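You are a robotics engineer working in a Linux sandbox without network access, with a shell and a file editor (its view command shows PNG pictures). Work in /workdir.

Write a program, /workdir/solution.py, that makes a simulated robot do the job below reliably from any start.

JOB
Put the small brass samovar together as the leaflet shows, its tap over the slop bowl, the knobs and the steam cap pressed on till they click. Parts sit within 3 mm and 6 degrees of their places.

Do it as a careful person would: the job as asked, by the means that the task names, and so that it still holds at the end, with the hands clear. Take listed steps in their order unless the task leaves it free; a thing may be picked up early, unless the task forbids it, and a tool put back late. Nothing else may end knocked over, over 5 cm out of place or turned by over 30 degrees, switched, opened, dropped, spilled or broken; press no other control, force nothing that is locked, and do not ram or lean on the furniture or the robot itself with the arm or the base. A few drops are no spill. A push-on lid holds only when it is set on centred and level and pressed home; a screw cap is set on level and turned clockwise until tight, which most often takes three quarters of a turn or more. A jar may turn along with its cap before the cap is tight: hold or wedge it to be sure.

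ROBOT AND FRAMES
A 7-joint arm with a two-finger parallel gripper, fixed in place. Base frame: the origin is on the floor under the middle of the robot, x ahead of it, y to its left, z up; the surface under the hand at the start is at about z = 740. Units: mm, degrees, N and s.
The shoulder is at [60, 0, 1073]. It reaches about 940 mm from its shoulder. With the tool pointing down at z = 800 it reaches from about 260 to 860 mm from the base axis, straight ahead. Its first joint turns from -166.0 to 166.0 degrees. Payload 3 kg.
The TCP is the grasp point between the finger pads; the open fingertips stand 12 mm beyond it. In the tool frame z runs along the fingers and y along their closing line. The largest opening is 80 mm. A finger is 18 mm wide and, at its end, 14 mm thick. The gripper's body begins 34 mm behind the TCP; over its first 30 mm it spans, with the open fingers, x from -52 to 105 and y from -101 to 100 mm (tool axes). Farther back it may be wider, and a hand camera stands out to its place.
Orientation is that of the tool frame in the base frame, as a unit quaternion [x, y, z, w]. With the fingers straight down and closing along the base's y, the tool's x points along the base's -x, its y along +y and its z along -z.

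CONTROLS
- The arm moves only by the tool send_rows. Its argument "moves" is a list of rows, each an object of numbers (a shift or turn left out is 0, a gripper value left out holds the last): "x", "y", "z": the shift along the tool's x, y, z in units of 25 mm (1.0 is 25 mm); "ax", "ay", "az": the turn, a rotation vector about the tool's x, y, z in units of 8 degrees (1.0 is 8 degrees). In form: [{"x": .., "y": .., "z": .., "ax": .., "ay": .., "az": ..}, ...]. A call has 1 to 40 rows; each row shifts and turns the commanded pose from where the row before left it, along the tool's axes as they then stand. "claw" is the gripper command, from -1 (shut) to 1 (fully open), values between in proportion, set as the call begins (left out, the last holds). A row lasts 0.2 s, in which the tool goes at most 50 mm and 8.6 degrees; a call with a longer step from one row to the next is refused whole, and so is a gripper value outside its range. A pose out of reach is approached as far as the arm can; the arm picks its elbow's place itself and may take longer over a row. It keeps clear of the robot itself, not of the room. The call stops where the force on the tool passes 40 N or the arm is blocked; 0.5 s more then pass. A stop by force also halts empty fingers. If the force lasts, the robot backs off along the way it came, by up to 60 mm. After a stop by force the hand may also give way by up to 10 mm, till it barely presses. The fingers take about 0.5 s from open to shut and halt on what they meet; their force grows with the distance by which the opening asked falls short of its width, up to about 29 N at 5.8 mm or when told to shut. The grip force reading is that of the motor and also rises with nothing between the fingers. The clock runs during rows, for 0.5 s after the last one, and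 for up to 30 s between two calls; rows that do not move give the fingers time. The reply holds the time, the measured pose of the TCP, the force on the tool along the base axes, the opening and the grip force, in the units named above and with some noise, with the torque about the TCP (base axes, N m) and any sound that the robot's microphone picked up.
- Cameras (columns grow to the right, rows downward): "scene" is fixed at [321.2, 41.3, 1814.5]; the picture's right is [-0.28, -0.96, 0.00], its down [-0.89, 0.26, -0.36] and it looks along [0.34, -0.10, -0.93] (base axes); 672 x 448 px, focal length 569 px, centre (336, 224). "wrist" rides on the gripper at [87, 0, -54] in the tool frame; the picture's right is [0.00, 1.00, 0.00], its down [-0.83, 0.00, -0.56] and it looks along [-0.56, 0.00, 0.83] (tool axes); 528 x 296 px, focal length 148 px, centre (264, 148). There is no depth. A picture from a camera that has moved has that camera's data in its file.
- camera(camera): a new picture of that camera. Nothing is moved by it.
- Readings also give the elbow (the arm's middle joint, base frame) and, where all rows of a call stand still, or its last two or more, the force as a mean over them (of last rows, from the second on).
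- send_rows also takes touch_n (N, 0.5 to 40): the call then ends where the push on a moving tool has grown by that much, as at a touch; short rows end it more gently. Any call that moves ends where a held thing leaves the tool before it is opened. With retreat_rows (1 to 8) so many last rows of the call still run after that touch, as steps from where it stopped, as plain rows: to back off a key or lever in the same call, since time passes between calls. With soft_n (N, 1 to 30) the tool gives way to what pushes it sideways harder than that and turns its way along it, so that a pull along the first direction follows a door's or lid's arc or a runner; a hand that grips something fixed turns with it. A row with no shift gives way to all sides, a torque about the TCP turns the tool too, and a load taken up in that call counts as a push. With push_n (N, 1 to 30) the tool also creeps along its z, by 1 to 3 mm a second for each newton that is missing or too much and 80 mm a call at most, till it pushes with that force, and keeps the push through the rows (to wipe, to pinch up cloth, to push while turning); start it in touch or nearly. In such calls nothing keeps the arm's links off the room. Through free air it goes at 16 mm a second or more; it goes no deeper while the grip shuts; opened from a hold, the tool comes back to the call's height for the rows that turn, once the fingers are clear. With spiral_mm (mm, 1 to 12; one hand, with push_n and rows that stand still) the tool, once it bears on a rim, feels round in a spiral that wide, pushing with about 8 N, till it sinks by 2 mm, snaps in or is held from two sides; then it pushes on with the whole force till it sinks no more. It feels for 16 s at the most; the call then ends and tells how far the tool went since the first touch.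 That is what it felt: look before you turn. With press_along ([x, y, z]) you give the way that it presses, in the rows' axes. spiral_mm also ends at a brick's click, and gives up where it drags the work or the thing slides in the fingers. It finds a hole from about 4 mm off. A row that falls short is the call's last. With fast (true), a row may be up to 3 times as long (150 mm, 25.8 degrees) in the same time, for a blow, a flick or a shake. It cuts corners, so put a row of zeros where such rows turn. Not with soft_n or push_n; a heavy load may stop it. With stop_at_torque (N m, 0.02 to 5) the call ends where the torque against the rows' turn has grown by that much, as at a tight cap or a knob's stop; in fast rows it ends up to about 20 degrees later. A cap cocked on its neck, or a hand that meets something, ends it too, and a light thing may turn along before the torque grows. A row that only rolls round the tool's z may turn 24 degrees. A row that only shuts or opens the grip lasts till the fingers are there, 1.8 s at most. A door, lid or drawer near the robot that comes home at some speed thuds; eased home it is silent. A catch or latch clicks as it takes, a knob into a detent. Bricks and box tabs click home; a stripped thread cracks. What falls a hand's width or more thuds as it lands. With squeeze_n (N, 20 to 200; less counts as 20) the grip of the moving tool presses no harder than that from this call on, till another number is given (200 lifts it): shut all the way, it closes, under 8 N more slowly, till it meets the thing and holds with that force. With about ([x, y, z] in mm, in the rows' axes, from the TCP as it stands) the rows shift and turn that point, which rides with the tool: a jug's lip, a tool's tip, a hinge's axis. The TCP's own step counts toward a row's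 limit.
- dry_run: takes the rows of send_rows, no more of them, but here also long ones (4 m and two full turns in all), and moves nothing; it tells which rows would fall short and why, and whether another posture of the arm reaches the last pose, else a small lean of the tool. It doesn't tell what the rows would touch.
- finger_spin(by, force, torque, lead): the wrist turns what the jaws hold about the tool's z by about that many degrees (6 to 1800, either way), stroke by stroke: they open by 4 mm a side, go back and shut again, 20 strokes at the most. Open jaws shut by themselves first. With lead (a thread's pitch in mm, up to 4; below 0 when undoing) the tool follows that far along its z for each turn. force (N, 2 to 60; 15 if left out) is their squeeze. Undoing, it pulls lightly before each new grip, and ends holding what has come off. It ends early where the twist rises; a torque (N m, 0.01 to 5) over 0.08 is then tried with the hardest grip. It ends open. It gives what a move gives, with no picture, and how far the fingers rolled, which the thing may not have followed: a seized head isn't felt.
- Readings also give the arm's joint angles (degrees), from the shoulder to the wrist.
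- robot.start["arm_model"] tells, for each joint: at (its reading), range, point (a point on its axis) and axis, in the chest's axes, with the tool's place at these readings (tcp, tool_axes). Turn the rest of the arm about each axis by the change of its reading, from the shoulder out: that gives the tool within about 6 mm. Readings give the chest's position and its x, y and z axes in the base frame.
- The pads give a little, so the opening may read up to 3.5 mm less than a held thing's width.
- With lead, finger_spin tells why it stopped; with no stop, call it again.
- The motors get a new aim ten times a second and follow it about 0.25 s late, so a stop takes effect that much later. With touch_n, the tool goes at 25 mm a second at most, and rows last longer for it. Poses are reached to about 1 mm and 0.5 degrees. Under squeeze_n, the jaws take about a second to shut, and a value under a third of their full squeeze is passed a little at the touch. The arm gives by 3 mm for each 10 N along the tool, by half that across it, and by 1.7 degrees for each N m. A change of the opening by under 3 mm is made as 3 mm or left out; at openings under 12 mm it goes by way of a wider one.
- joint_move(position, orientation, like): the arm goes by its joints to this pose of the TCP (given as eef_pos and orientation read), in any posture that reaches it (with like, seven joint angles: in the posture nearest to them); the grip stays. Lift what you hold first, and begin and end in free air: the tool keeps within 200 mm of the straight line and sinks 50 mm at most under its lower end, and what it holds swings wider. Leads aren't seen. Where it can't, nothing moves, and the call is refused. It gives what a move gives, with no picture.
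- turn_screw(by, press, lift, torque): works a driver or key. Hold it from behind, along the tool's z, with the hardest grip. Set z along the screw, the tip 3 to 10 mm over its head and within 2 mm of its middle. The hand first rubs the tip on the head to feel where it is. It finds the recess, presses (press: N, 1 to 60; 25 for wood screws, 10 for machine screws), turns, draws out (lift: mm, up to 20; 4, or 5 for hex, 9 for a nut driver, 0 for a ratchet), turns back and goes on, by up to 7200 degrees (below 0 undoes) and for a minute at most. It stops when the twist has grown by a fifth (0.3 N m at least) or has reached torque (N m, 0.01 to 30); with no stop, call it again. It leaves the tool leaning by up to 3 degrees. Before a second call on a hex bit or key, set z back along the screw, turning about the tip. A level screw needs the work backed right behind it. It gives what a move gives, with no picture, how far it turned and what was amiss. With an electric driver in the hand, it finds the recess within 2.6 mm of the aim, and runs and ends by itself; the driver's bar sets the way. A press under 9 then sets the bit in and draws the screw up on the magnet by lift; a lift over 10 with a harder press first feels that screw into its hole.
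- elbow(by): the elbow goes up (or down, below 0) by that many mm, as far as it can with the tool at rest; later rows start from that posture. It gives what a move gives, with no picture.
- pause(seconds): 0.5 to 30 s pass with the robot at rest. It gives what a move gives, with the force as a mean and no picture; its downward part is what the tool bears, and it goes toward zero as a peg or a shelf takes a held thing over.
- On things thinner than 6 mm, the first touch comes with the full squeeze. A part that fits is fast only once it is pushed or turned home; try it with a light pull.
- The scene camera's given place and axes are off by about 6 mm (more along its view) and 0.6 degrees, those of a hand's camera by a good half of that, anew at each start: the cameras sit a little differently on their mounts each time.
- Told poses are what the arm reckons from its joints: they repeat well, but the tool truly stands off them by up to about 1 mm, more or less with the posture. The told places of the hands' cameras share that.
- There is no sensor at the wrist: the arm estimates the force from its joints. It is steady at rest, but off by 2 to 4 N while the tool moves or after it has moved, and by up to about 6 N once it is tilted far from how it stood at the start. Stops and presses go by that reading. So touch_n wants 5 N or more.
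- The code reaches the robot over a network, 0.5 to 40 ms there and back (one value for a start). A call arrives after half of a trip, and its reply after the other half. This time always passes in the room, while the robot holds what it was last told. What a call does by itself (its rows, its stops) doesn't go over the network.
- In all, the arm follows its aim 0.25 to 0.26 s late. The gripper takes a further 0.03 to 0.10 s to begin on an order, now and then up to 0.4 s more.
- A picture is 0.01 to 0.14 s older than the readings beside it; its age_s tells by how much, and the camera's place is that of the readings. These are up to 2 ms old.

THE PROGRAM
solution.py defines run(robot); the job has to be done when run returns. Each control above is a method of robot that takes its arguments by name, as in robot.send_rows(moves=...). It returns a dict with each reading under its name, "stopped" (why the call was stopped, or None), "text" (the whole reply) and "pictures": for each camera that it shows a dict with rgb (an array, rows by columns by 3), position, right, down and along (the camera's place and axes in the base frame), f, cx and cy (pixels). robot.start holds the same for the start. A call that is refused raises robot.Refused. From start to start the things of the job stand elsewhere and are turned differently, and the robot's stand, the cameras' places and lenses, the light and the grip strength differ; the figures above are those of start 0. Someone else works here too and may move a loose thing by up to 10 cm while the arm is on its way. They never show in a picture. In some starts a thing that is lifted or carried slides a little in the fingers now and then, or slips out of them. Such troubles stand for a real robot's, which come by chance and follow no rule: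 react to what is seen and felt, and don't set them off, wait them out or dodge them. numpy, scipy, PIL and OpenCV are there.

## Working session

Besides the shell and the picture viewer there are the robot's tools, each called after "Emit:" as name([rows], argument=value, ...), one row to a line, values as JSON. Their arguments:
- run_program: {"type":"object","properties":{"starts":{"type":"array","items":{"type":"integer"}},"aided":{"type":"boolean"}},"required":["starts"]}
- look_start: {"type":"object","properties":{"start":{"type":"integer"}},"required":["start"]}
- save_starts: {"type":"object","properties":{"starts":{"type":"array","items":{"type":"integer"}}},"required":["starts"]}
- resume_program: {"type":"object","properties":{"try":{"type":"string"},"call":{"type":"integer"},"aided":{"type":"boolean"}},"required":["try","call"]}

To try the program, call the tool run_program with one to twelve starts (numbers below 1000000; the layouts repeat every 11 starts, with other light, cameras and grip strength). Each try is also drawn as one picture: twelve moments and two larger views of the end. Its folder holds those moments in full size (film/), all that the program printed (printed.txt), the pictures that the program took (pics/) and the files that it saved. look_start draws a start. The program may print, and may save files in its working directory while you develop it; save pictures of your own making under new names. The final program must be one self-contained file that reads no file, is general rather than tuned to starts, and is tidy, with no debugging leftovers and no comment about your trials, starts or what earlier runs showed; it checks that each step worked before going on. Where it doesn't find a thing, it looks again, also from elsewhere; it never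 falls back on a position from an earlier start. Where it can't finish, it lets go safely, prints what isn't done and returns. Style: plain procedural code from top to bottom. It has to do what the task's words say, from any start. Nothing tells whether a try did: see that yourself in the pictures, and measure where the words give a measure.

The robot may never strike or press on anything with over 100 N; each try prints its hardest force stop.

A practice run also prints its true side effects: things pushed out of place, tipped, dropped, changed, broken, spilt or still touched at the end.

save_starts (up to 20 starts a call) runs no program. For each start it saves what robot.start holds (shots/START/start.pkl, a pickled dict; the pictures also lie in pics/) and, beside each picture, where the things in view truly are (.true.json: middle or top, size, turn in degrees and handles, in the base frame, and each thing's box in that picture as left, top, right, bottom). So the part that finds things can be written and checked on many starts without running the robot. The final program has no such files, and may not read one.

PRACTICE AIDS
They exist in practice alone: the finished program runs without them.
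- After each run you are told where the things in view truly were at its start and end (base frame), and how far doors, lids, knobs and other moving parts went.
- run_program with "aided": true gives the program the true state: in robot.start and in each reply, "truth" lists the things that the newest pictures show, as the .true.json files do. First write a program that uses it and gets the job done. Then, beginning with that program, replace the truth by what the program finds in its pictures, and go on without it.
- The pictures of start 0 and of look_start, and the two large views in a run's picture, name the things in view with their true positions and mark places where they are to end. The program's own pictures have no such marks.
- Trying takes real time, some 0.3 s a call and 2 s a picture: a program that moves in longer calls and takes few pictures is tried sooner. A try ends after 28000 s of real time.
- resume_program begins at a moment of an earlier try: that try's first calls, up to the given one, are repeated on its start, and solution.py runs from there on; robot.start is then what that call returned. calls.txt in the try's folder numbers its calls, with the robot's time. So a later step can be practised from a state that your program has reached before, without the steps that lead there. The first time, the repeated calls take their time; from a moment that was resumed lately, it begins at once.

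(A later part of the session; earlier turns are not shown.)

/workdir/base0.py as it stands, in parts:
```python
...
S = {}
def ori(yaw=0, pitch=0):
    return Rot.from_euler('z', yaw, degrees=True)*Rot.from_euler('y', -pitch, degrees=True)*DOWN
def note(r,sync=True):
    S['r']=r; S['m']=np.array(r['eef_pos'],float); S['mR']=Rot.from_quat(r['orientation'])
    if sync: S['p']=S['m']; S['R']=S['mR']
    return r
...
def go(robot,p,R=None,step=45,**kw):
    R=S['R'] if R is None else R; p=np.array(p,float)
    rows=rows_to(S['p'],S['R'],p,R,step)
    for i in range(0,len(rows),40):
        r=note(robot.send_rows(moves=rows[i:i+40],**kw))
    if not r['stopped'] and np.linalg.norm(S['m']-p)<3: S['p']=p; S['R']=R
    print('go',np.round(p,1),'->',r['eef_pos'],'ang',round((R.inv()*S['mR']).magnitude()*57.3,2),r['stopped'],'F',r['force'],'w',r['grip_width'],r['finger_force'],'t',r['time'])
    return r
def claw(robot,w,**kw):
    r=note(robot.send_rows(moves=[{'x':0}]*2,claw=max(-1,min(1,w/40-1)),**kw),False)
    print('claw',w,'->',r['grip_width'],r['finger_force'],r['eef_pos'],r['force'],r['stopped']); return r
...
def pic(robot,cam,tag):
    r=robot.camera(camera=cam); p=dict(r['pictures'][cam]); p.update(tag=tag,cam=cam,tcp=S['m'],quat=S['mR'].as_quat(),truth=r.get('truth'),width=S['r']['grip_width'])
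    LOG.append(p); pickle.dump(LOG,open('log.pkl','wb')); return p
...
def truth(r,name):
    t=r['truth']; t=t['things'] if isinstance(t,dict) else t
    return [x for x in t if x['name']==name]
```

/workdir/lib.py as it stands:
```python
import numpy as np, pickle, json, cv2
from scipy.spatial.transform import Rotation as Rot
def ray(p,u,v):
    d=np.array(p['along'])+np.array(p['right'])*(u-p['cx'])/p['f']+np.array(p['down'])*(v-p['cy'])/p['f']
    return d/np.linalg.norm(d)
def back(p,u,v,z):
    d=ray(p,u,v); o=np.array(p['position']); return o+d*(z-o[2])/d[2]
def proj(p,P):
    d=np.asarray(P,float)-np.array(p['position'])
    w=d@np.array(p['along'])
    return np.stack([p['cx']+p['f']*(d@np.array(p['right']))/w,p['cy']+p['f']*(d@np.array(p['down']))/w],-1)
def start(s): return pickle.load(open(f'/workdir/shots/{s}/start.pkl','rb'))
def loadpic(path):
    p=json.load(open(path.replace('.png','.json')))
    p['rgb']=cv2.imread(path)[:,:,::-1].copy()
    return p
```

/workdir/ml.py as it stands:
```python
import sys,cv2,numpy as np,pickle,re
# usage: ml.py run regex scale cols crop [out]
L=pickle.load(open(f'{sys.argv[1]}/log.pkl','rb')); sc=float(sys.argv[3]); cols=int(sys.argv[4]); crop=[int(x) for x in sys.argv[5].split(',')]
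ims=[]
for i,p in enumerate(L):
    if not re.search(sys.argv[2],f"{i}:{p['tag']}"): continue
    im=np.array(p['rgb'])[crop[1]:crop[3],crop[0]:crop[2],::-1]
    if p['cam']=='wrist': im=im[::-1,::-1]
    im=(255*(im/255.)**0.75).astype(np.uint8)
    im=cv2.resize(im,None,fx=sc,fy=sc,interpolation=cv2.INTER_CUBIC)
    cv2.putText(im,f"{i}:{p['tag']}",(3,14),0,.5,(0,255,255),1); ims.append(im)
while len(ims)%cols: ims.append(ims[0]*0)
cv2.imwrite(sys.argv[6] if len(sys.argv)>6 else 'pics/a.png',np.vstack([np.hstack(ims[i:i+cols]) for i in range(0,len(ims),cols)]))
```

View /workdir/pics/a.png

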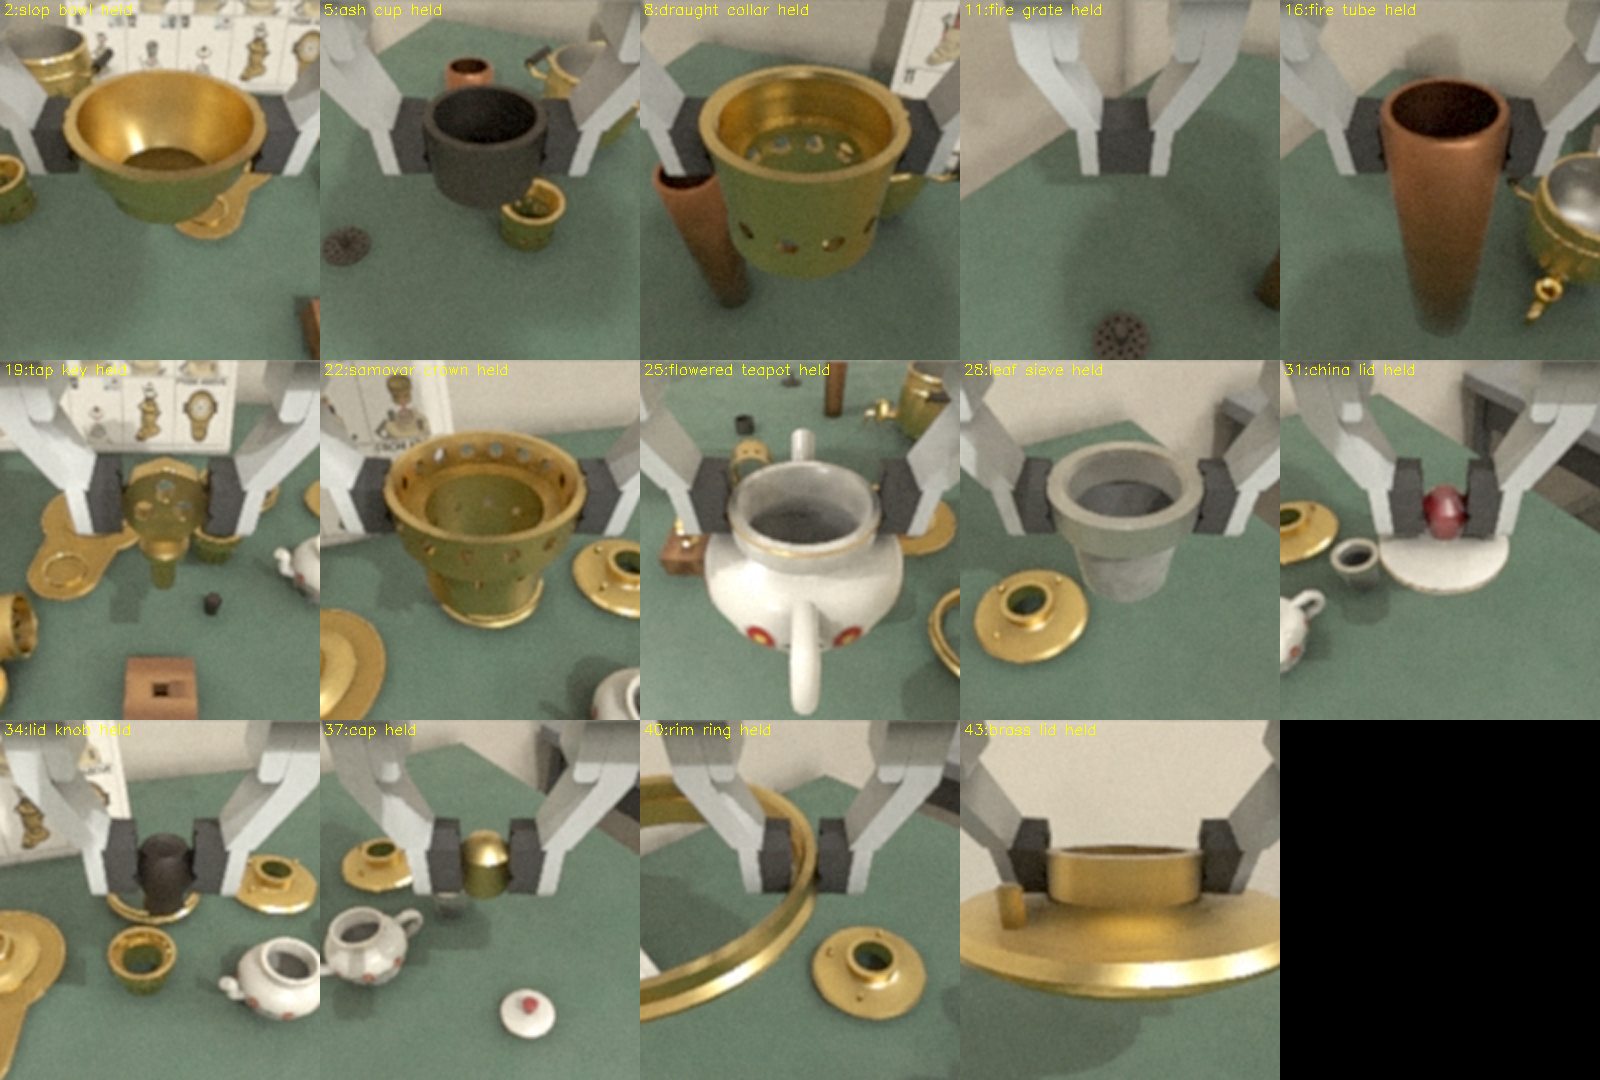

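View /workdir/pics/b.png

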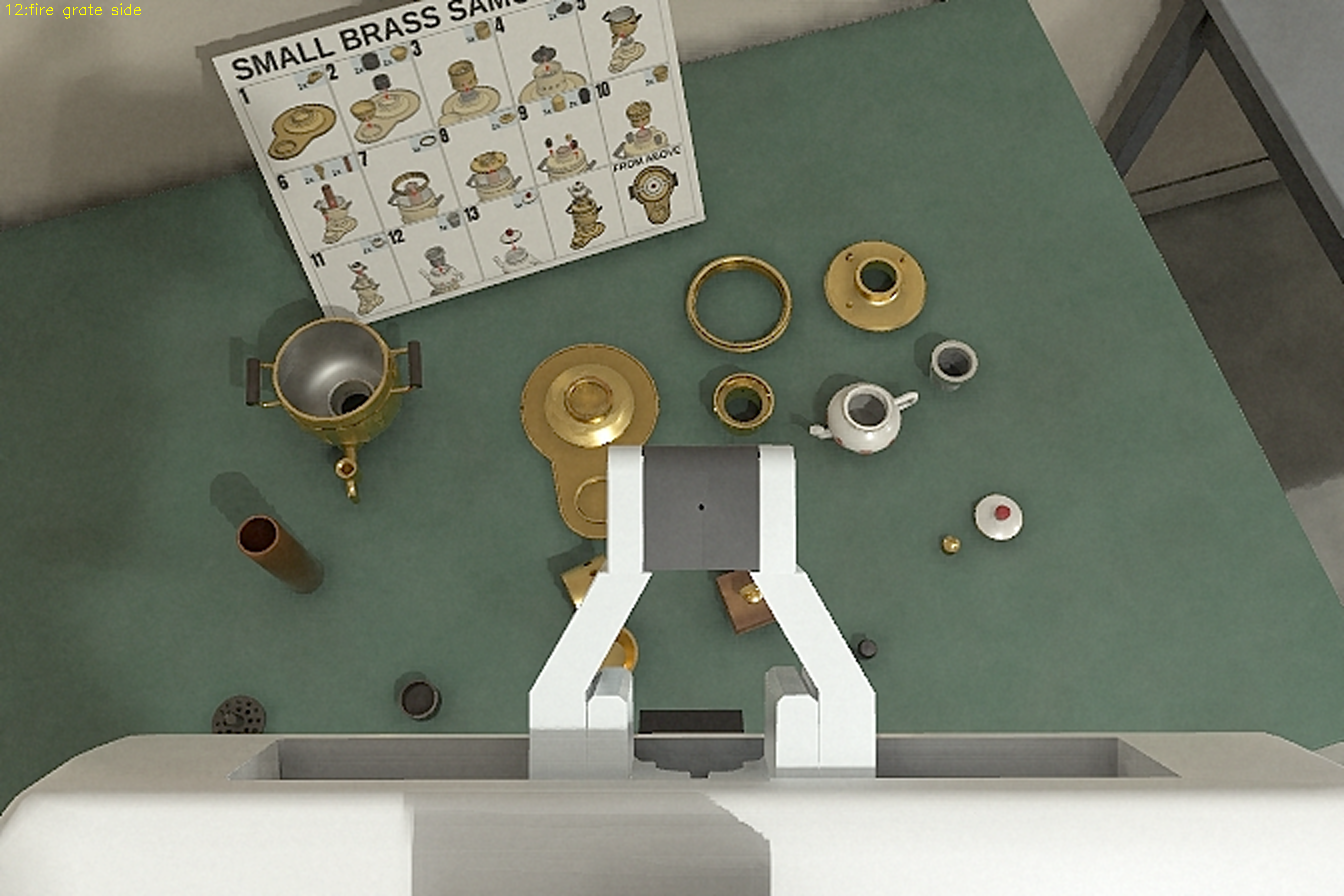

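```bash
cd /workdir; python3 -c "
from lib import *
p=start(4)['pictures']['scene']
print(back(p,394,343,748), back(p,388,293,751), back(p,301,296,751), back(p,382,392,750))
"
cat base0.py > solution.py; cat >> solution.py <<'E'
def run(robot):
    note(robot.start)
    sc=robot.start['pictures']['scene']
    L=np.array(sc['along']); C=np.array(sc['position']); D=np.array(sc['down'])
    A=Rot.from_matrix(np.array([L,np.cross(D,L),D]).T)
    print(A.as_matrix())
    import sys
    for n,z,w in [('slop bowl',762,78),('ash cup',757,55),('draught collar',777,78),('fire grate',759,30),('fire tube',868,60),('tap key',790,45),('samovar crown',776,78),('flowered teapot',799,70),('leaf sieve',777,65),('china lid',768,35),('lid knob',759,40),('cap',754,40),('rim ring',757,30),('brass lid',767,70),('samovar body',828,30)]:
        print('==',n)
        go(robot,[450,-250,1100],ori(-30)); r=robot.camera(camera='scene')
        if n=='cap':
            u,v=394,343; d=L+np.array(sc['right'])*(u-336)/sc['f']+D*(v-224)/sc['f']; c=C+d*(748-C[2])/d[2]
            k=[np.array(t['centre']) for t in truth(robot.start,'china lid')][0]
            u,v=382,392; d=L+np.array(sc['right'])*(u-336)/sc['f']+D*(v-224)/sc['f']; c=c+k-(C+d*(748-C[2])/d[2])
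        else: t=(truth(r,n)+truth(robot.start,n))[0]; c=np.array(t['centre']); ty=t['yaw']
        yaw=np.degrees(np.arctan2(c[1],c[0]-60)); pitch=0
        if n=='tap key': yaw=ty+90
        if n=='flowered teapot': yaw=ty+90-90
        if n=='rim ring':
            yaw=-60; c[:2]+=51*np.array([np.cos(np.radians(yaw-90)),np.sin(np.radians(yaw-90))])
        if n=='samovar body':
            a=np.radians(ty+90); c[:2]+=28*np.array([np.cos(a),np.sin(a)])
            yaw=ty+90-45; c[:2]+=52*np.array([np.cos(np.radians(yaw-90)),np.sin(np.radians(yaw-90))])
        if n=='brass lid': pitch=25
        if n=='fire tube': pitch=20
        R=ori(yaw,pitch)
        up=np.array([c[0],c[1],900.]) if n not in('fire tube','samovar body') else np.array([c[0],c[1],960.])
        if n=='brass lid': up[2]=870
        go(robot,(up+[450,0,1100])/2,R);go(robot,up,R,claw=w/40-1)
        go(robot,[c[0],c[1],z+25],R); pic(robot,'wrist',n+' pre')
        go(robot,[c[0],c[1],z],R,step=5,touch_n=10); gp=S['p'].copy()
        claw(robot,0); pic(robot,'wrist',n+' grip')
        go(robot,[c[0],c[1],z+40],R,step=10);go(robot,up,R); pic(robot,'wrist',n+' held')
        go(robot,[600,up[1]/2,1100],ori(yaw,0))
        go(robot,[450,-350,1200],ori(-80,15))
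        d={'fire tube':280,'flowered teapot':200,'rim ring':240,'brass lid':200,'samovar body':340}.get(n,140)
        off={'fire tube':60,'flowered teapot':25,'samovar body':40}.get(n,10)
        side=np.array(sc['right'])*0
        B=A*Rot.from_euler('y',-pitch,degrees=True)
        if n in('rim ring','samovar body'): side=-B.apply([0,52,0])
        go(robot,C+L*d-D*off+side,B,step=30); pic(robot,'scene',n+' side')
        if n in('tap key','flowered teapot','samovar body'):
            go(robot,C+L*d-D*off+side,B*Rot.from_euler('z',-70 if n!='samovar body' else 45,degrees=True)); pic(robot,'scene',n+' side2')
        go(robot,C+L*(d+off)+side,B*Rot.from_euler('y',-50 if n!='samovar body' else -20,degrees=True)); pic(robot,'scene',n+' under')
        go(robot,[450,-350,1200],ori(-80,15),step=30)
        go(robot,[600,up[1]/2,1100],ori(yaw,0));go(robot,up,R); go(robot,gp+[0,0,45],R); go(robot,gp,R,step=5,touch_n=8)
        claw(robot,w); go(robot,up,R)
        go(robot,(up+[450,0,1100])/2,R)
E
```

```text
[ 586.20283459 -307.8111068   748.        ] [ 625.04286241 -212.64657255  751.        ] [ 479.47256964 -155.59486185  751.        ] [ 526.6354061  -379.05763037  750.        ]
```

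Emit:
run_program(starts=[4], aided=true)

```text
start 4: the program ran to its end; ended at 584 s after 396 calls; force stops 0; side effects: none; picture: runs/006_start4/film.png
truly, at the start (base frame, mm): samovar stand middle [713.0, 12.0, 753.0], turned -90.0 degrees; slop bowl middle [534.0, 45.0, 753.0], turned -121.0 degrees; ash cup middle [550.0, 252.0, 751.0], turned -117.0 degrees; draught collar middle [465.0, 249.0, 762.0], turned -129.0 degrees; fire grate middle [574.0, 439.0, 751.0], turned -67.0 degrees; samovar body middle [753.0, 223.0, 788.0], turned -85.0 degrees; fire tube middle [844.0, 363.0, 808.0], turned -93.0 degrees; tap key middle [534.0, -88.0, 772.0], turned -118.0 degrees; rim ring middle [840.0, -166.0, 748.0], turned -87.0 degrees; brass lid middle [834.0, -345.0, 753.0], turned -88.0 degrees; samovar crown middle [630.0, -126.0, 760.0], turned -60.0 degrees; flowered teapot middle [705.0, -258.0, 768.0], turned -87.0 degrees; leaf sieve middle [674.0, -432.0, 760.0], turned -105.0 degrees; china lid middle [532.0, -388.0, 754.0], turned -84.0 degrees; lid knob middle [628.0, -224.0, 751.0], turned -82.0 degrees; lid knob middle [484.0, -168.0, 751.0], turned -109.0 degrees
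truly, at the end (base frame, mm): samovar stand middle [713.0, 12.0, 753.0], turned -90.0 degrees; slop bowl middle [577.0, 133.0, 753.0], turned -119.0 degrees; ash cup middle [549.0, 251.0, 751.0], turned -117.0 degrees; draught collar middle [466.0, 249.0, 762.0], turned -129.0 degrees; fire grate middle [578.0, 431.0, 752.0], turned -62.0 degrees; samovar body middle [744.0, 223.0, 788.0], turned -89.0 degrees; fire tube middle [844.0, 363.0, 808.0], turned -93.0 degrees; tap key middle [534.0, -86.0, 772.0], turned -118.0 degrees; rim ring middle [843.0, -168.0, 748.0], turned -93.0 degrees; brass lid middle [834.0, -345.0, 753.0], turned -92.0 degrees; samovar crown middle [628.0, -124.0, 760.0], turned -60.0 degrees; flowered teapot middle [702.0, -258.0, 768.0], turned -87.0 degrees; leaf sieve middle [671.0, -429.0, 760.0], turned -110.0 degrees; china lid middle [532.0, -390.0, 754.0], turned -84.0 degrees; lid knob middle [627.0, -225.0, 751.0], turned -82.0 degrees; lid knob middle [484.0, -168.0, 751.0], turned -109.0 degrees
5.  870.] -> [832.8, -344.3, 870.5] ang 0.23 None F [0.8, -0.2, -4.0] w 69.6 0.1 t 540.4
go [ 642.  -172.5  985. ] -> [641.0, -172.1, 985.4] ang 0.32 None F [2.6, 0.0, -2.5] w 69.6 0.1 t 542.5
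== samovar body
go [ 450. -250. 1100.] -> [448.8, -248.5, 1100.3] ang 0.4 None F [0.7, 1.4, -1.5] w 69.6 0.0 t 544.3
go [ 598.7   92.8 1030. ] -> [597.5, 92.9, 1030.8] ang 0.26 None F [-0.7, 0.9, -3.7] w 69.6 0.1 t 547.6
go [747.5 185.6 960. ] -> [746.3, 185.1, 960.9] ang 0.17 None F [1.6, 0.1, -2.5] w 29.7 0.1 t 549.2
go [747.5 185.6 853. ] -> [747.3, 186.1, 854.3] ang 0.16 None F [0.1, 1.0, -2.3] w 29.7 0.0 t 551.1
go [747.5 185.6 828. ] -> [747.2, 186.0, 829.1] ang 0.16 None F [0.3, 1.3, -2.7] w 29.7 0.0 t 552.6
claw 0 -> 4.5 29.7 [746.7, 186.0, 828.8] [1.5, 0.5, -3.0] None
go [747.5 185.6 868. ] -> [747.2, 186.1, 869.1] ang 0.26 None F [0.3, 2.9, -7.5] w 4.5 29.9 t 556.7
go [747.5 185.6 960. ] -> [747.1, 185.9, 962.1] ang 0.23 stopped in row 3: the held thing left the tool; the commanded pose is now the measured one F [-0.3, 1.8, -3.2] w 0.0 23.7 t 558.0
go [ 600.    92.8 1100. ] -> [600.3, 93.3, 1099.7] ang 0.26 None F [-0.3, 2.5, -2.9] w 0.0 24.2 t 560.4
go [ 450. -350. 1200.] -> [449.3, -350.3, 1199.7] ang 0.26 None F [1.8, 1.3, -2.9] w 0.0 23.6 t 563.3
go [ 359.8 -452.1 1300.2] -> [358.9, -452.6, 1299.4] ang 0.2 None F [0.3, 1.3, -1.4] w 0.0 23.1 t 565.8
go [ 359.8 -452.1 1300.2] -> [359.7, -452.5, 1299.5] ang 0.28 None F [0.9, 3.1, -3.2] w 0.0 23.3 t 568.3
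go [ 360.  -451.6 1243.6] -> [359.7, -451.1, 1243.6] ang 0.35 None F [0.3, 2.6, -1.4] w 0.0 24.1 t 570.3
go [ 450. -350. 1200.] -> [449.8, -350.1, 1199.7] ang 0.22 None F [0.0, 0.2, -4.3] w 0.0 23.4 t 572.5
go [ 600.    92.8 1100. ] -> [600.2, 93.0, 1100.0] ang 0.12 None F [1.6, 1.2, -3.7] w 0.0 23.5 t 575.2
go [747.5 185.6 960. ] -> [748.3, 184.7, 960.6] ang 0.13 None F [0.8, 1.1, -1.5] w 0.0 23.7 t 576.8
go [747.5 185.6 873. ] -> [747.1, 185.6, 873.0] ang 0.12 None F [0.4, 0.8, -2.9] w 0.0 22.8 t 577.8
go [747.5 185.6 828. ] -> [748.3, 184.9, 848.6] ang 0.12 stopped in row 7: the force on the tool changed by as much as was asked; the commanded pose now lies on the row's line, as far along as the tool got F [0.3, 1.7, -1.9] w 0.0 23.8 t 579.8
claw 30 -> 30.0 0.0 [748.3, 184.9, 848.5] [1.2, 2.2, -3.7] None
go [747.5 185.6 960. ] -> [746.5, 185.3, 960.2] ang 0.12 None F [0.5, 1.1, -2.2] w 30.0 0.1 t 582.2
go [ 598.7   92.8 1030. ] -> [599.1, 93.1, 1028.8] ang 0.12 None F [1.7, 2.5, -3.1] w 30.0 0.0 t 583.9
```

```bash
cd /workdir; grep -E "==|claw 0|stopped" runs/006_start4/printed.txt | cut -c1-250 | sed 's/the commanded pose.*F/F/'; python3 ml.py runs/006_start4 'side|under' 0.9 6 186,74,486,374;python3 ml.py runs/006_start4 'body (pre|grip|held)' 2 1 0,50,528,296 pics/b.png
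```

```text
== slop bowl
claw 0 -> 0.0 21.1 [534.0, 44.7, 761.5] [-0.2, 1.2, -2.4] None
== ash cup
claw 0 -> 33.9 30.0 [550.3, 253.2, 759.0] [-0.7, 2.1, -3.0] None
go [550. 252. 757.] -> [549.7, 251.4, 758.7] ang 0.37 stopped in row 9: the force on the tool changed by as much as was asked; F [0.4, 0.8, -2.2] w 33.9 29.7 t 71.8
== draught collar
claw 0 -> 58.2 30.1 [464.6, 248.5, 777.1] [0.1, 0.8, -2.2] None
== fire grate
claw 0 -> 11.1 29.3 [573.1, 440.0, 757.3] [0.1, 1.0, -1.2] None
== fire tube
claw 0 -> 0.0 21.8 [809.7, 328.1, 971.2] [0.9, 0.1, -3.4] None
== tap key
claw 0 -> 26.7 30.2 [533.0, -86.9, 788.7] [1.4, 0.9, -2.6] None
== samovar crown
claw 0 -> 58.2 29.7 [630.9, -124.7, 775.5] [0.4, 1.2, -2.8] None
== flowered teapot
claw 0 -> 47.1 30.4 [704.4, -256.9, 799.8] [-0.1, 0.8, -1.6] None
== leaf sieve
claw 0 -> 44.4 30.1 [673.1, -430.9, 776.7] [0.0, 1.2, -1.4] None
== china lid
claw 0 -> 13.8 30.0 [530.8, -386.7, 769.1] [1.1, 0.5, -2.7] None
== lid knob
claw 0 -> 17.4 30.1 [627.3, -224.6, 759.3] [0.2, 0.2, -1.9] None
== cap
claw 0 -> 15.0 29.8 [591.0, -317.1, 754.9] [0.7, 2.1, -2.0] None
== rim ring
claw 0 -> 4.8 29.9 [795.9, -190.4, 761.4] [1.9, 0.9, 1.2] None
go [ 796.1 -191.2  760.8] -> [797.1, -192.1, 765.6] ang 0.15 stopped in row 9: the force on the tool changed by as much as was asked; F [1.7, 2.8, -0.8] w 2.7 30.5 t 498.2
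== brass lid
claw 0 -> 48.0 30.2 [833.6, -345.0, 767.7] [1.3, 0.0, -3.0] None
== samovar body
claw 0 -> 4.5 29.7 [746.7, 186.0, 828.8] [1.5, 0.5, -3.0] None
go [747.5 185.6 960. ] -> [747.1, 185.9, 962.1] ang 0.23 stopped in row 3: the held thing left the tool; F [-0.3, 1.8, -3.2] w 0.0 23.7 t 558.0
go [747.5 185.6 828. ] -> [748.3, 184.9, 848.6] ang 0.12 stopped in row 7: the force on the tool changed by as much as was asked; F [0.3, 1.7, -1.9] w 0.0 23.8 t 579.8
```

View /workdir/pics/a.png

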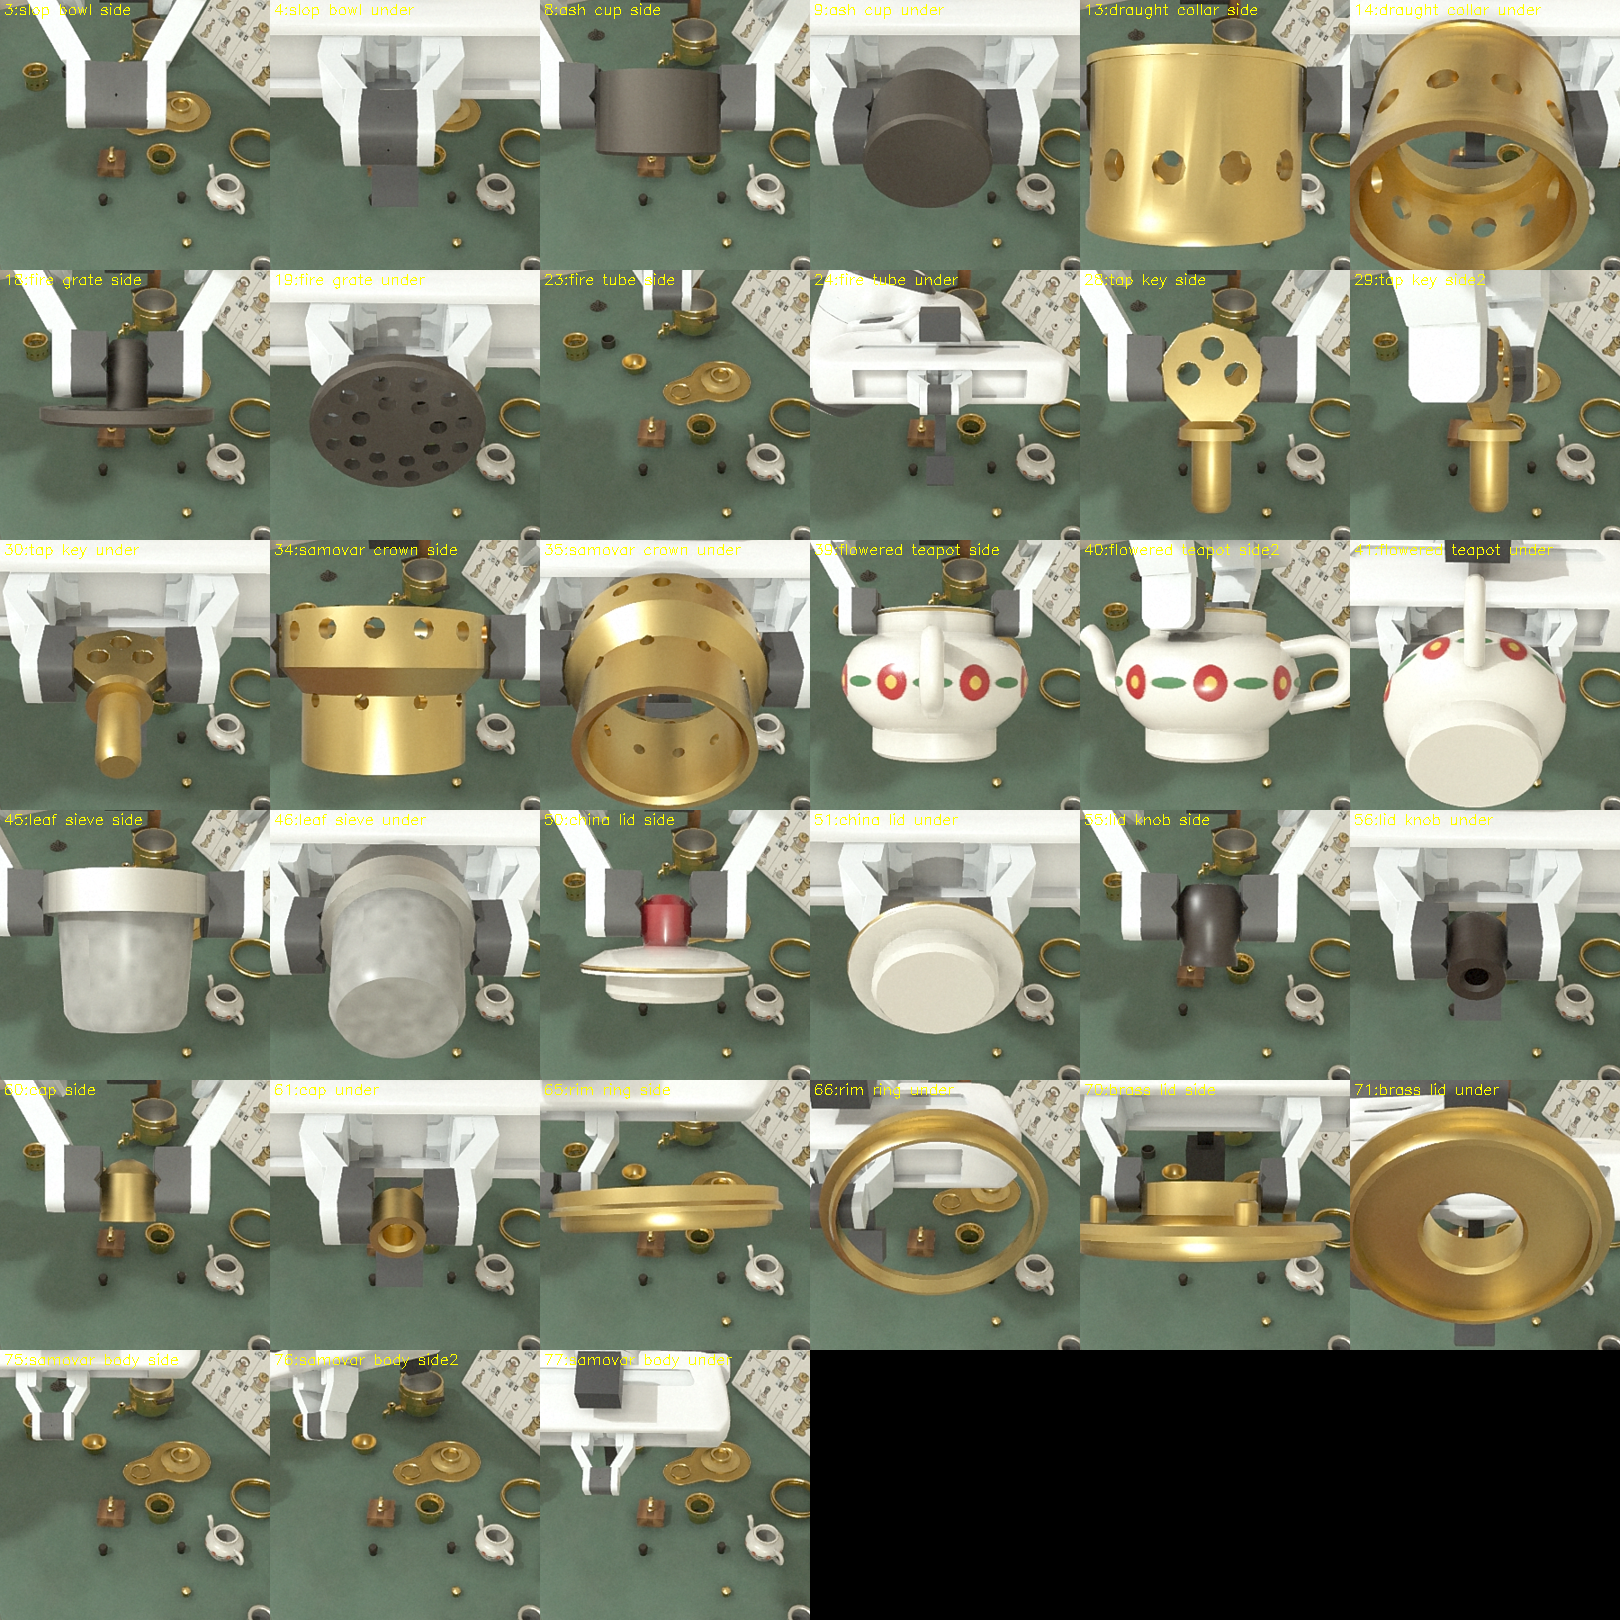

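View /workdir/pics/b.png

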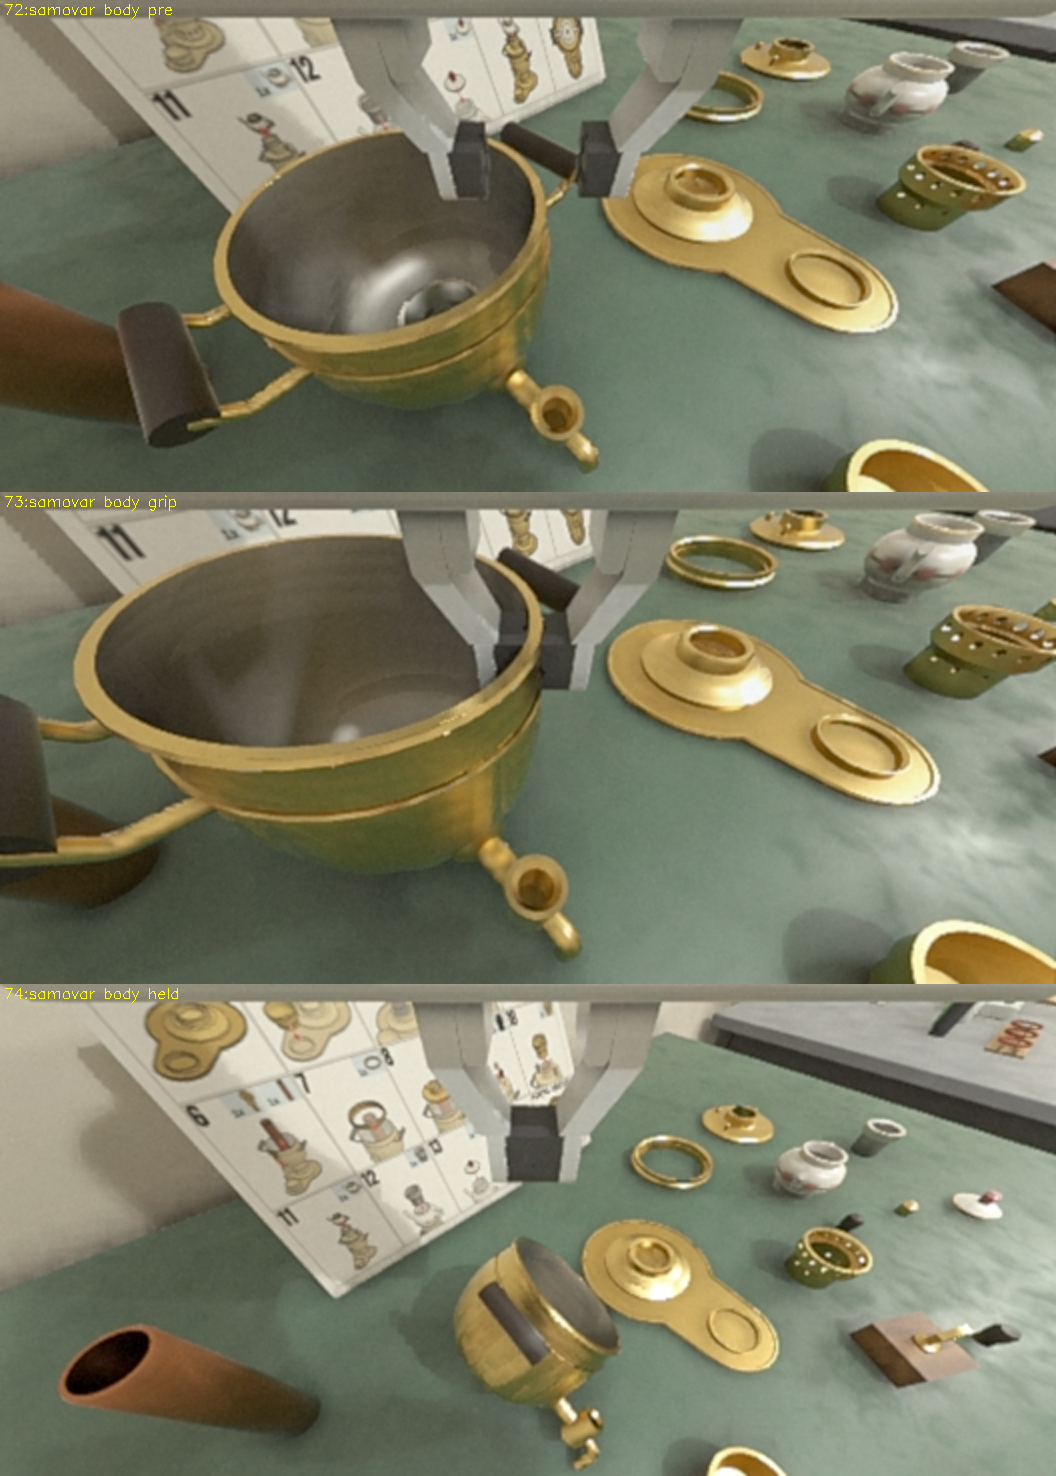

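```bash
cd /workdir; grep -A8 "== fire tube" runs/006_start4/printed.txt | cut -c1-200; cat > grid.py <<'E'
import sys,cv2,numpy as np,pickle
from lib import *
L=pickle.load(open(f'{sys.argv[1]}/log.pkl','rb')); K=int(sys.argv[2]); hw=int(sys.argv[3]); z0,z1=int(sys.argv[4]),int(sys.argv[5]); cols=int(sys.argv[6])
ims=[]
for i in map(int,sys.argv[7:]):
    p=L[i]; R=Rot.from_quat(p['quat']).as_matrix(); t=p['tcp']
    ys=np.arange(-hw*K,hw*K)/K; zs=np.arange(z0*K,z1*K)/K
    Y,Z=np.meshgrid(ys,zs)
    P=t+Y[...,None]*np.array(p['right'])+Z[...,None]*np.array(p['down'])
    uv=proj(p,P).astype(np.float32)
    im=cv2.remap(np.array(p['rgb'])[:,:,::-1].copy(),uv[...,0],uv[...,1],cv2.INTER_CUBIC)
    o=im.copy()
    for y in range(-hw,hw):
        if y%5==0: cv2.line(o,((y+hw)*K,0),((y+hw)*K,9999),(255,0,0) if y%10==0 else (255,200,0),1)
        if y%10==0: cv2.putText(im,str(y),((y+hw)*K+2,12),0,.45,(0,0,255),1)
    for z in range(z0,z1):
        if z%5==0: cv2.line(o,(0,(z-z0)*K),(9999,(z-z0)*K),(255,0,0) if z%10==0 else (255,200,0),1)
        if z%10==0: cv2.putText(im,str(z),(2,(z-z0)*K-2),0,.45,(0,0,255),1)
    ims.append(cv2.addWeighted(im,.7,o,.3,0)); print(i,p['tag'],(t-np.array(p['position']))@np.array(p['along']))
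while len(ims)%cols: ims.append(ims[0]*0)
cv2.imwrite('pics/a.png',np.vstack([np.hstack(ims[i:i+cols]) for i in range(0,len(ims),cols)]))
E
python3 grid.py runs/006_start4 7 38 -18 50 3 8 13 18 28 34 45 50 55 60
```

```text
== fire tube
go [ 450. -250. 1100.] -> [449.0, -249.1, 1097.5] ang 0.27 None F [0.4, -0.2, -3.8] w 30.0 0.1 t 165.2
go [ 647.   181.5 1030. ] -> [647.3, 180.6, 1028.5] ang 0.58 None F [-0.7, -0.7, -3.8] w 30.0 0.0 t 168.7
go [844. 363. 960.] -> [810.5, 327.2, 972.2] ang 0.36 None F [1.2, 0.9, -1.4] w 60.0 0.1 t 170.5
go [844. 363. 893.] -> [810.2, 328.2, 971.2] ang 0.45 None F [2.5, -0.1, -1.8] w 60.0 0.0 t 172.0
go [844. 363. 868.] -> [809.8, 327.7, 971.2] ang 0.45 None F [2.6, -0.1, -1.9] w 60.0 0.1 t 172.7
claw 0 -> 0.0 21.8 [809.7, 328.1, 971.2] [0.9, 0.1, -3.4] None
go [844. 363. 908.] -> [810.5, 328.2, 970.2] ang 0.8 None F [0.2, 1.5, -3.3] w 0.0 21.1 t 174.8
go [844. 363. 960.] -> [810.5, 328.0, 970.4] ang 0.8 None F [0.2, 1.3, -3.2] w 0.0 21.3 t 175.6
8 ash cup side 140.55553999999998
13 draught collar side 139.01565000000005
18 fire grate side 140.32916000000006
28 tap key side 140.4471600000001
34 samovar crown side 141.7151800000001
45 leaf sieve side 139.77398000000002
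50 china lid side 139.47446
55 lid knob side 138.85176000000004
60 cap side 139.57559000000003
```

View /workdir/pics/a.png

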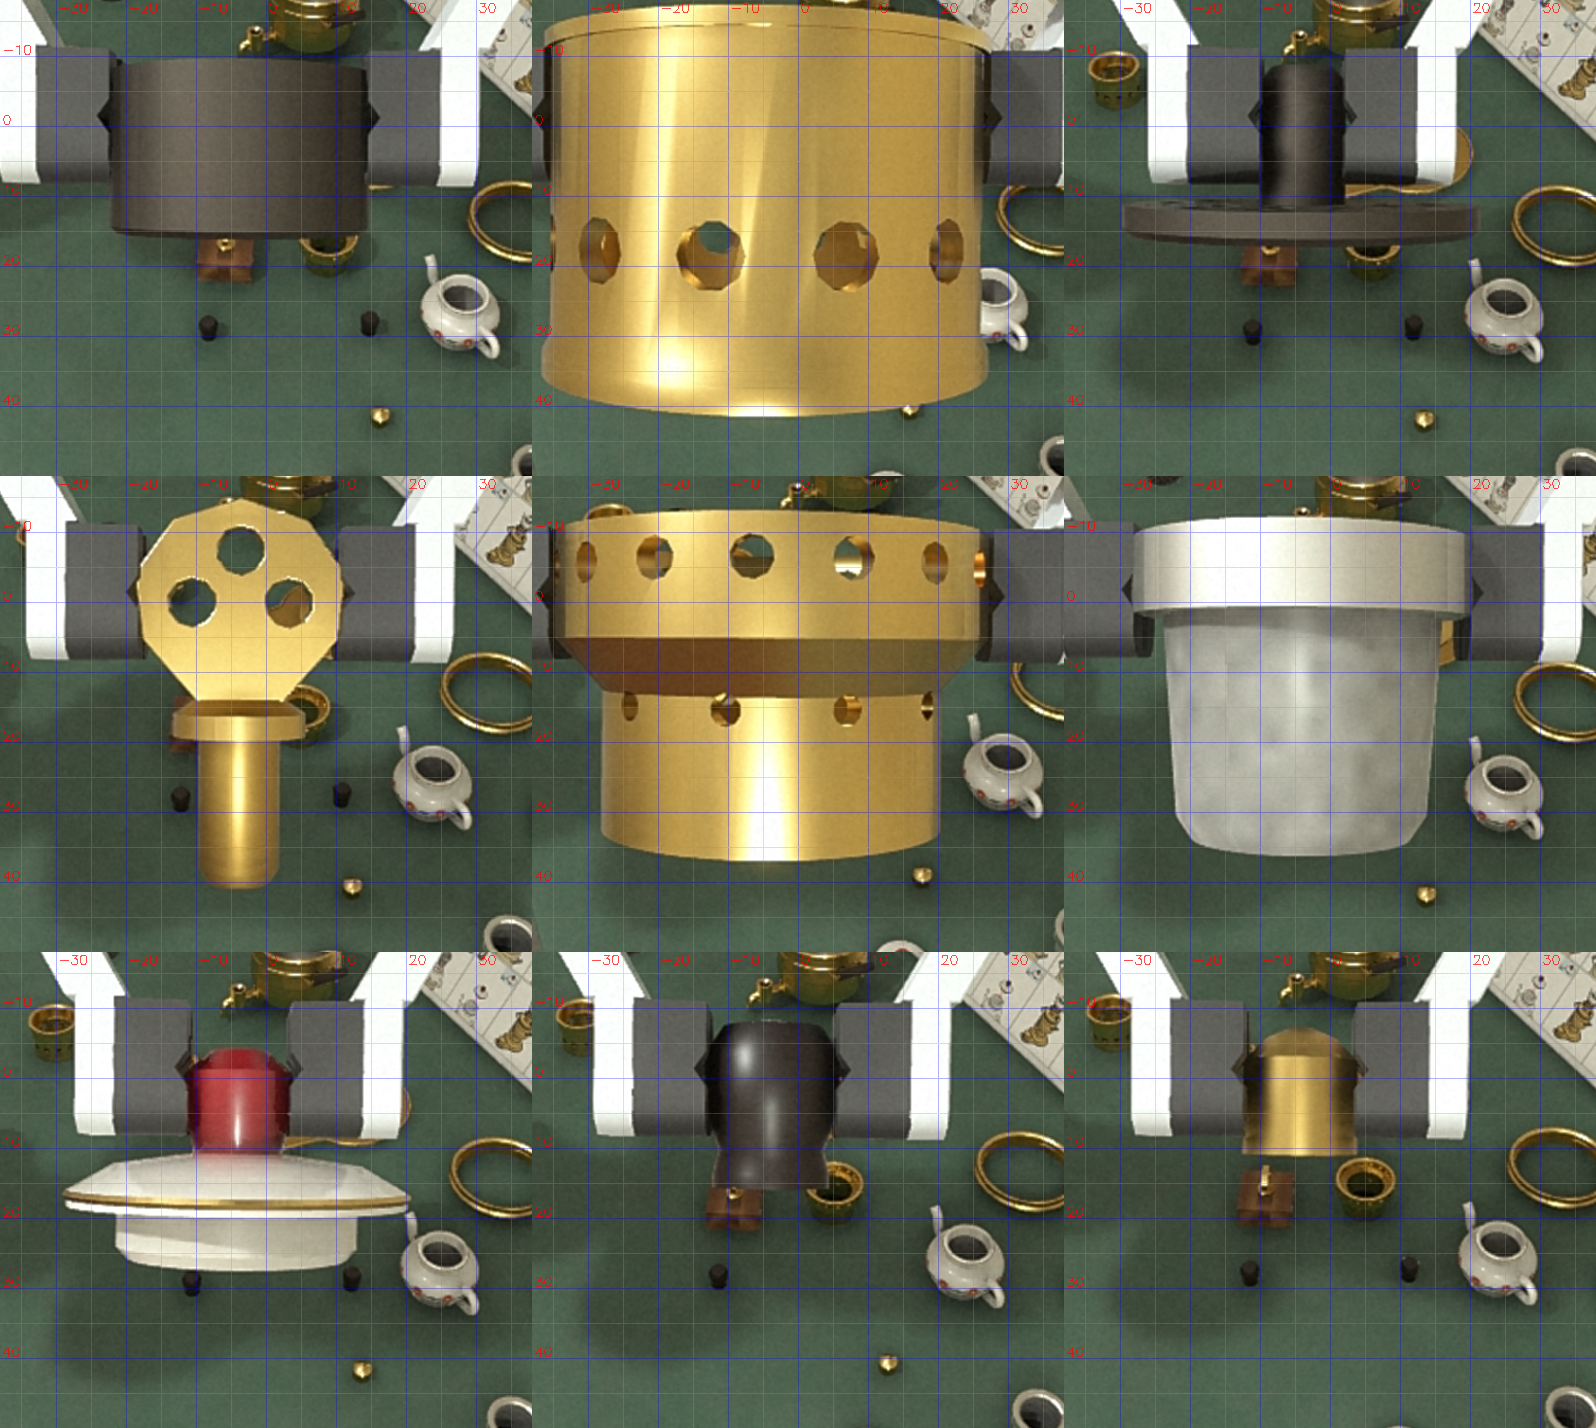

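```bash
cd /workdir; python3 - <<'E'
s=open('base0.py').read()
s=s.replace("r['finger_force'],'t',r['time'])\n    return r\ndef claw","r['finger_force'],'t',r['time'],'q',[round(x) for x in r['joint angles']])\n    return r\ndef claw")
open('base0.py','w').write(s)
E
cat base0.py > solution.py; cat >> solution.py <<'E'
def u(a): a=np.radians(a); return np.array([np.cos(a),np.sin(a),0])
def aim(robot,t,h,yaw,pitch=0,back=0,**kw):
    R=ori(yaw,pitch); go(robot,np.array([t[0],t[1],h])-back*u(yaw),R,**kw)
def run(robot):
    note(robot.start)
    st=np.array([749.5,12,740]); b=np.array([780.5,225.4,740])
    go(robot,[600,0,1000],ori())
    for yaw,h,back,pitch in [(0,830,30,0),(0,830,-40,0),(0,900,0,0),(0,900,-70,-20),(60,880,0,0),(120,880,-30,0),(0,900,60,0),(-60,880,0,0),(-120,880,-30,0),(-180,880,0,0),(-90,850,0,0),(0,830,20,25)]:
        aim(robot,st,h,yaw,pitch,back); pic(robot,'wrist','stand')
    go(robot,[700,100,950],ori())
    for yaw,h,back,pitch in [(5,900,0,0),(5,880,70,0),(5,860,90,30),(5,940,-30,-15),(-50,900,0,0),(-85,880,0,0),(-85,880,-50,0),(60,940,0,0)]:
        aim(robot,b,h,yaw,pitch,back); pic(robot,'wrist','body')
    aim(robot,b,900,5,claw=0.5); aim(robot,b,850,5); pic(robot,'wrist','body pre')
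    aim(robot,b,831,5,step=5,touch_n=8); claw(robot,80); claw(robot,80); pic(robot,'wrist','body grip')
    aim(robot,b,851,5,step=4); pic(robot,'wrist','body held'); print(robot.pause(seconds=1)['text'])
    aim(robot,b,920,5,step=15); pic(robot,'wrist','body held'); pic(robot,'scene','body held')
    go(robot,[600,100,1000],ori(),step=30); pic(robot,'wrist','body held')
    go(robot,[450,-300,1200],ori(-20),step=30);pic(robot,'scene','body side');go(robot,[420,-400,1290],ori(-20),step=30); pic(robot,'scene','body side')
    go(robot,[420,-400,1290],Rot.from_rotvec(-25*u(-24),degrees=True)*ori(-20),step=30); pic(robot,'scene','body side')
    go(robot,[420,-400,1290],Rot.from_rotvec(-45*u(-24),degrees=True)*ori(-20),step=30); pic(robot,'scene','body side')
    go(robot,[450,-300,1200],ori(-20),step=30); go(robot,[600,100,1000],ori(),step=30)
    aim(robot,b,920,5,step=30); pic(robot,'wrist','body held'); aim(robot,b,828,5,step=5,touch_n=8); claw(robot,55); aim(robot,b,920,5)
    r=np.array([840,-166,740.])
    go(robot,[700,-100,900],ori(-12),claw=0.4); aim(robot,r,820,-12,0,20); pic(robot,'wrist','ring'); aim(robot,r,780,-12); pic(robot,'wrist','ring pre')
    aim(robot,r,752,-12,step=5,touch_n=8); claw(robot,80);claw(robot,80); pic(robot,'wrist','ring grip')
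    aim(robot,r,800,-12,step=10); pic(robot,'wrist','ring held')
    go(robot,[600,-100,1000],ori(),step=30); pic(robot,'wrist','ring held')
    aim(robot,r,800,-12,step=30); aim(robot,r,750,-12,step=5,touch_n=8); claw(robot,50); aim(robot,r,830,-12,0,30)
    l=np.array([834,-345,740.])
    go(robot,[700,-280,900],ori(-24))
    for yaw,h,back,pitch in [(-24,830,30,15),(-24,800,20,20),(-70,860,60,0)]:
        aim(robot,l,h,yaw,pitch,back); pic(robot,'wrist','lid')
    go(robot,[700,-280,900],ori(-110)); go(robot,[750,-300,900],ori(-204,-10)); 
    for yaw,h,back,pitch in [(-204,860,-30,-20),(-204,820,-10,-25),(-204,790,0,-25)]:
        aim(robot,l,h,yaw,pitch,back); pic(robot,'wrist','lid')
    go(robot,[750,-300,900],ori(-204,-10)); go(robot,[600,-100,1000],ori(-100)); go(robot,[600,100,1000],ori(0))
    t=np.array([844,363,740.])
    go(robot,[700,280,1000],ori(25,25)); aim(robot,t,920,25,25); pic(robot,'wrist','tube')
    go(robot,[700,280,1000],ori(25,0))
    w=np.array([534,45,740.])
    aim(robot,w,900,0);aim(robot,w,790,0); pic(robot,'wrist','bowl'); aim(robot,w,830,0,-15,-40); pic(robot,'wrist','bowl'); pic(robot,'scene','end')
E
```

```text
(no output)
```

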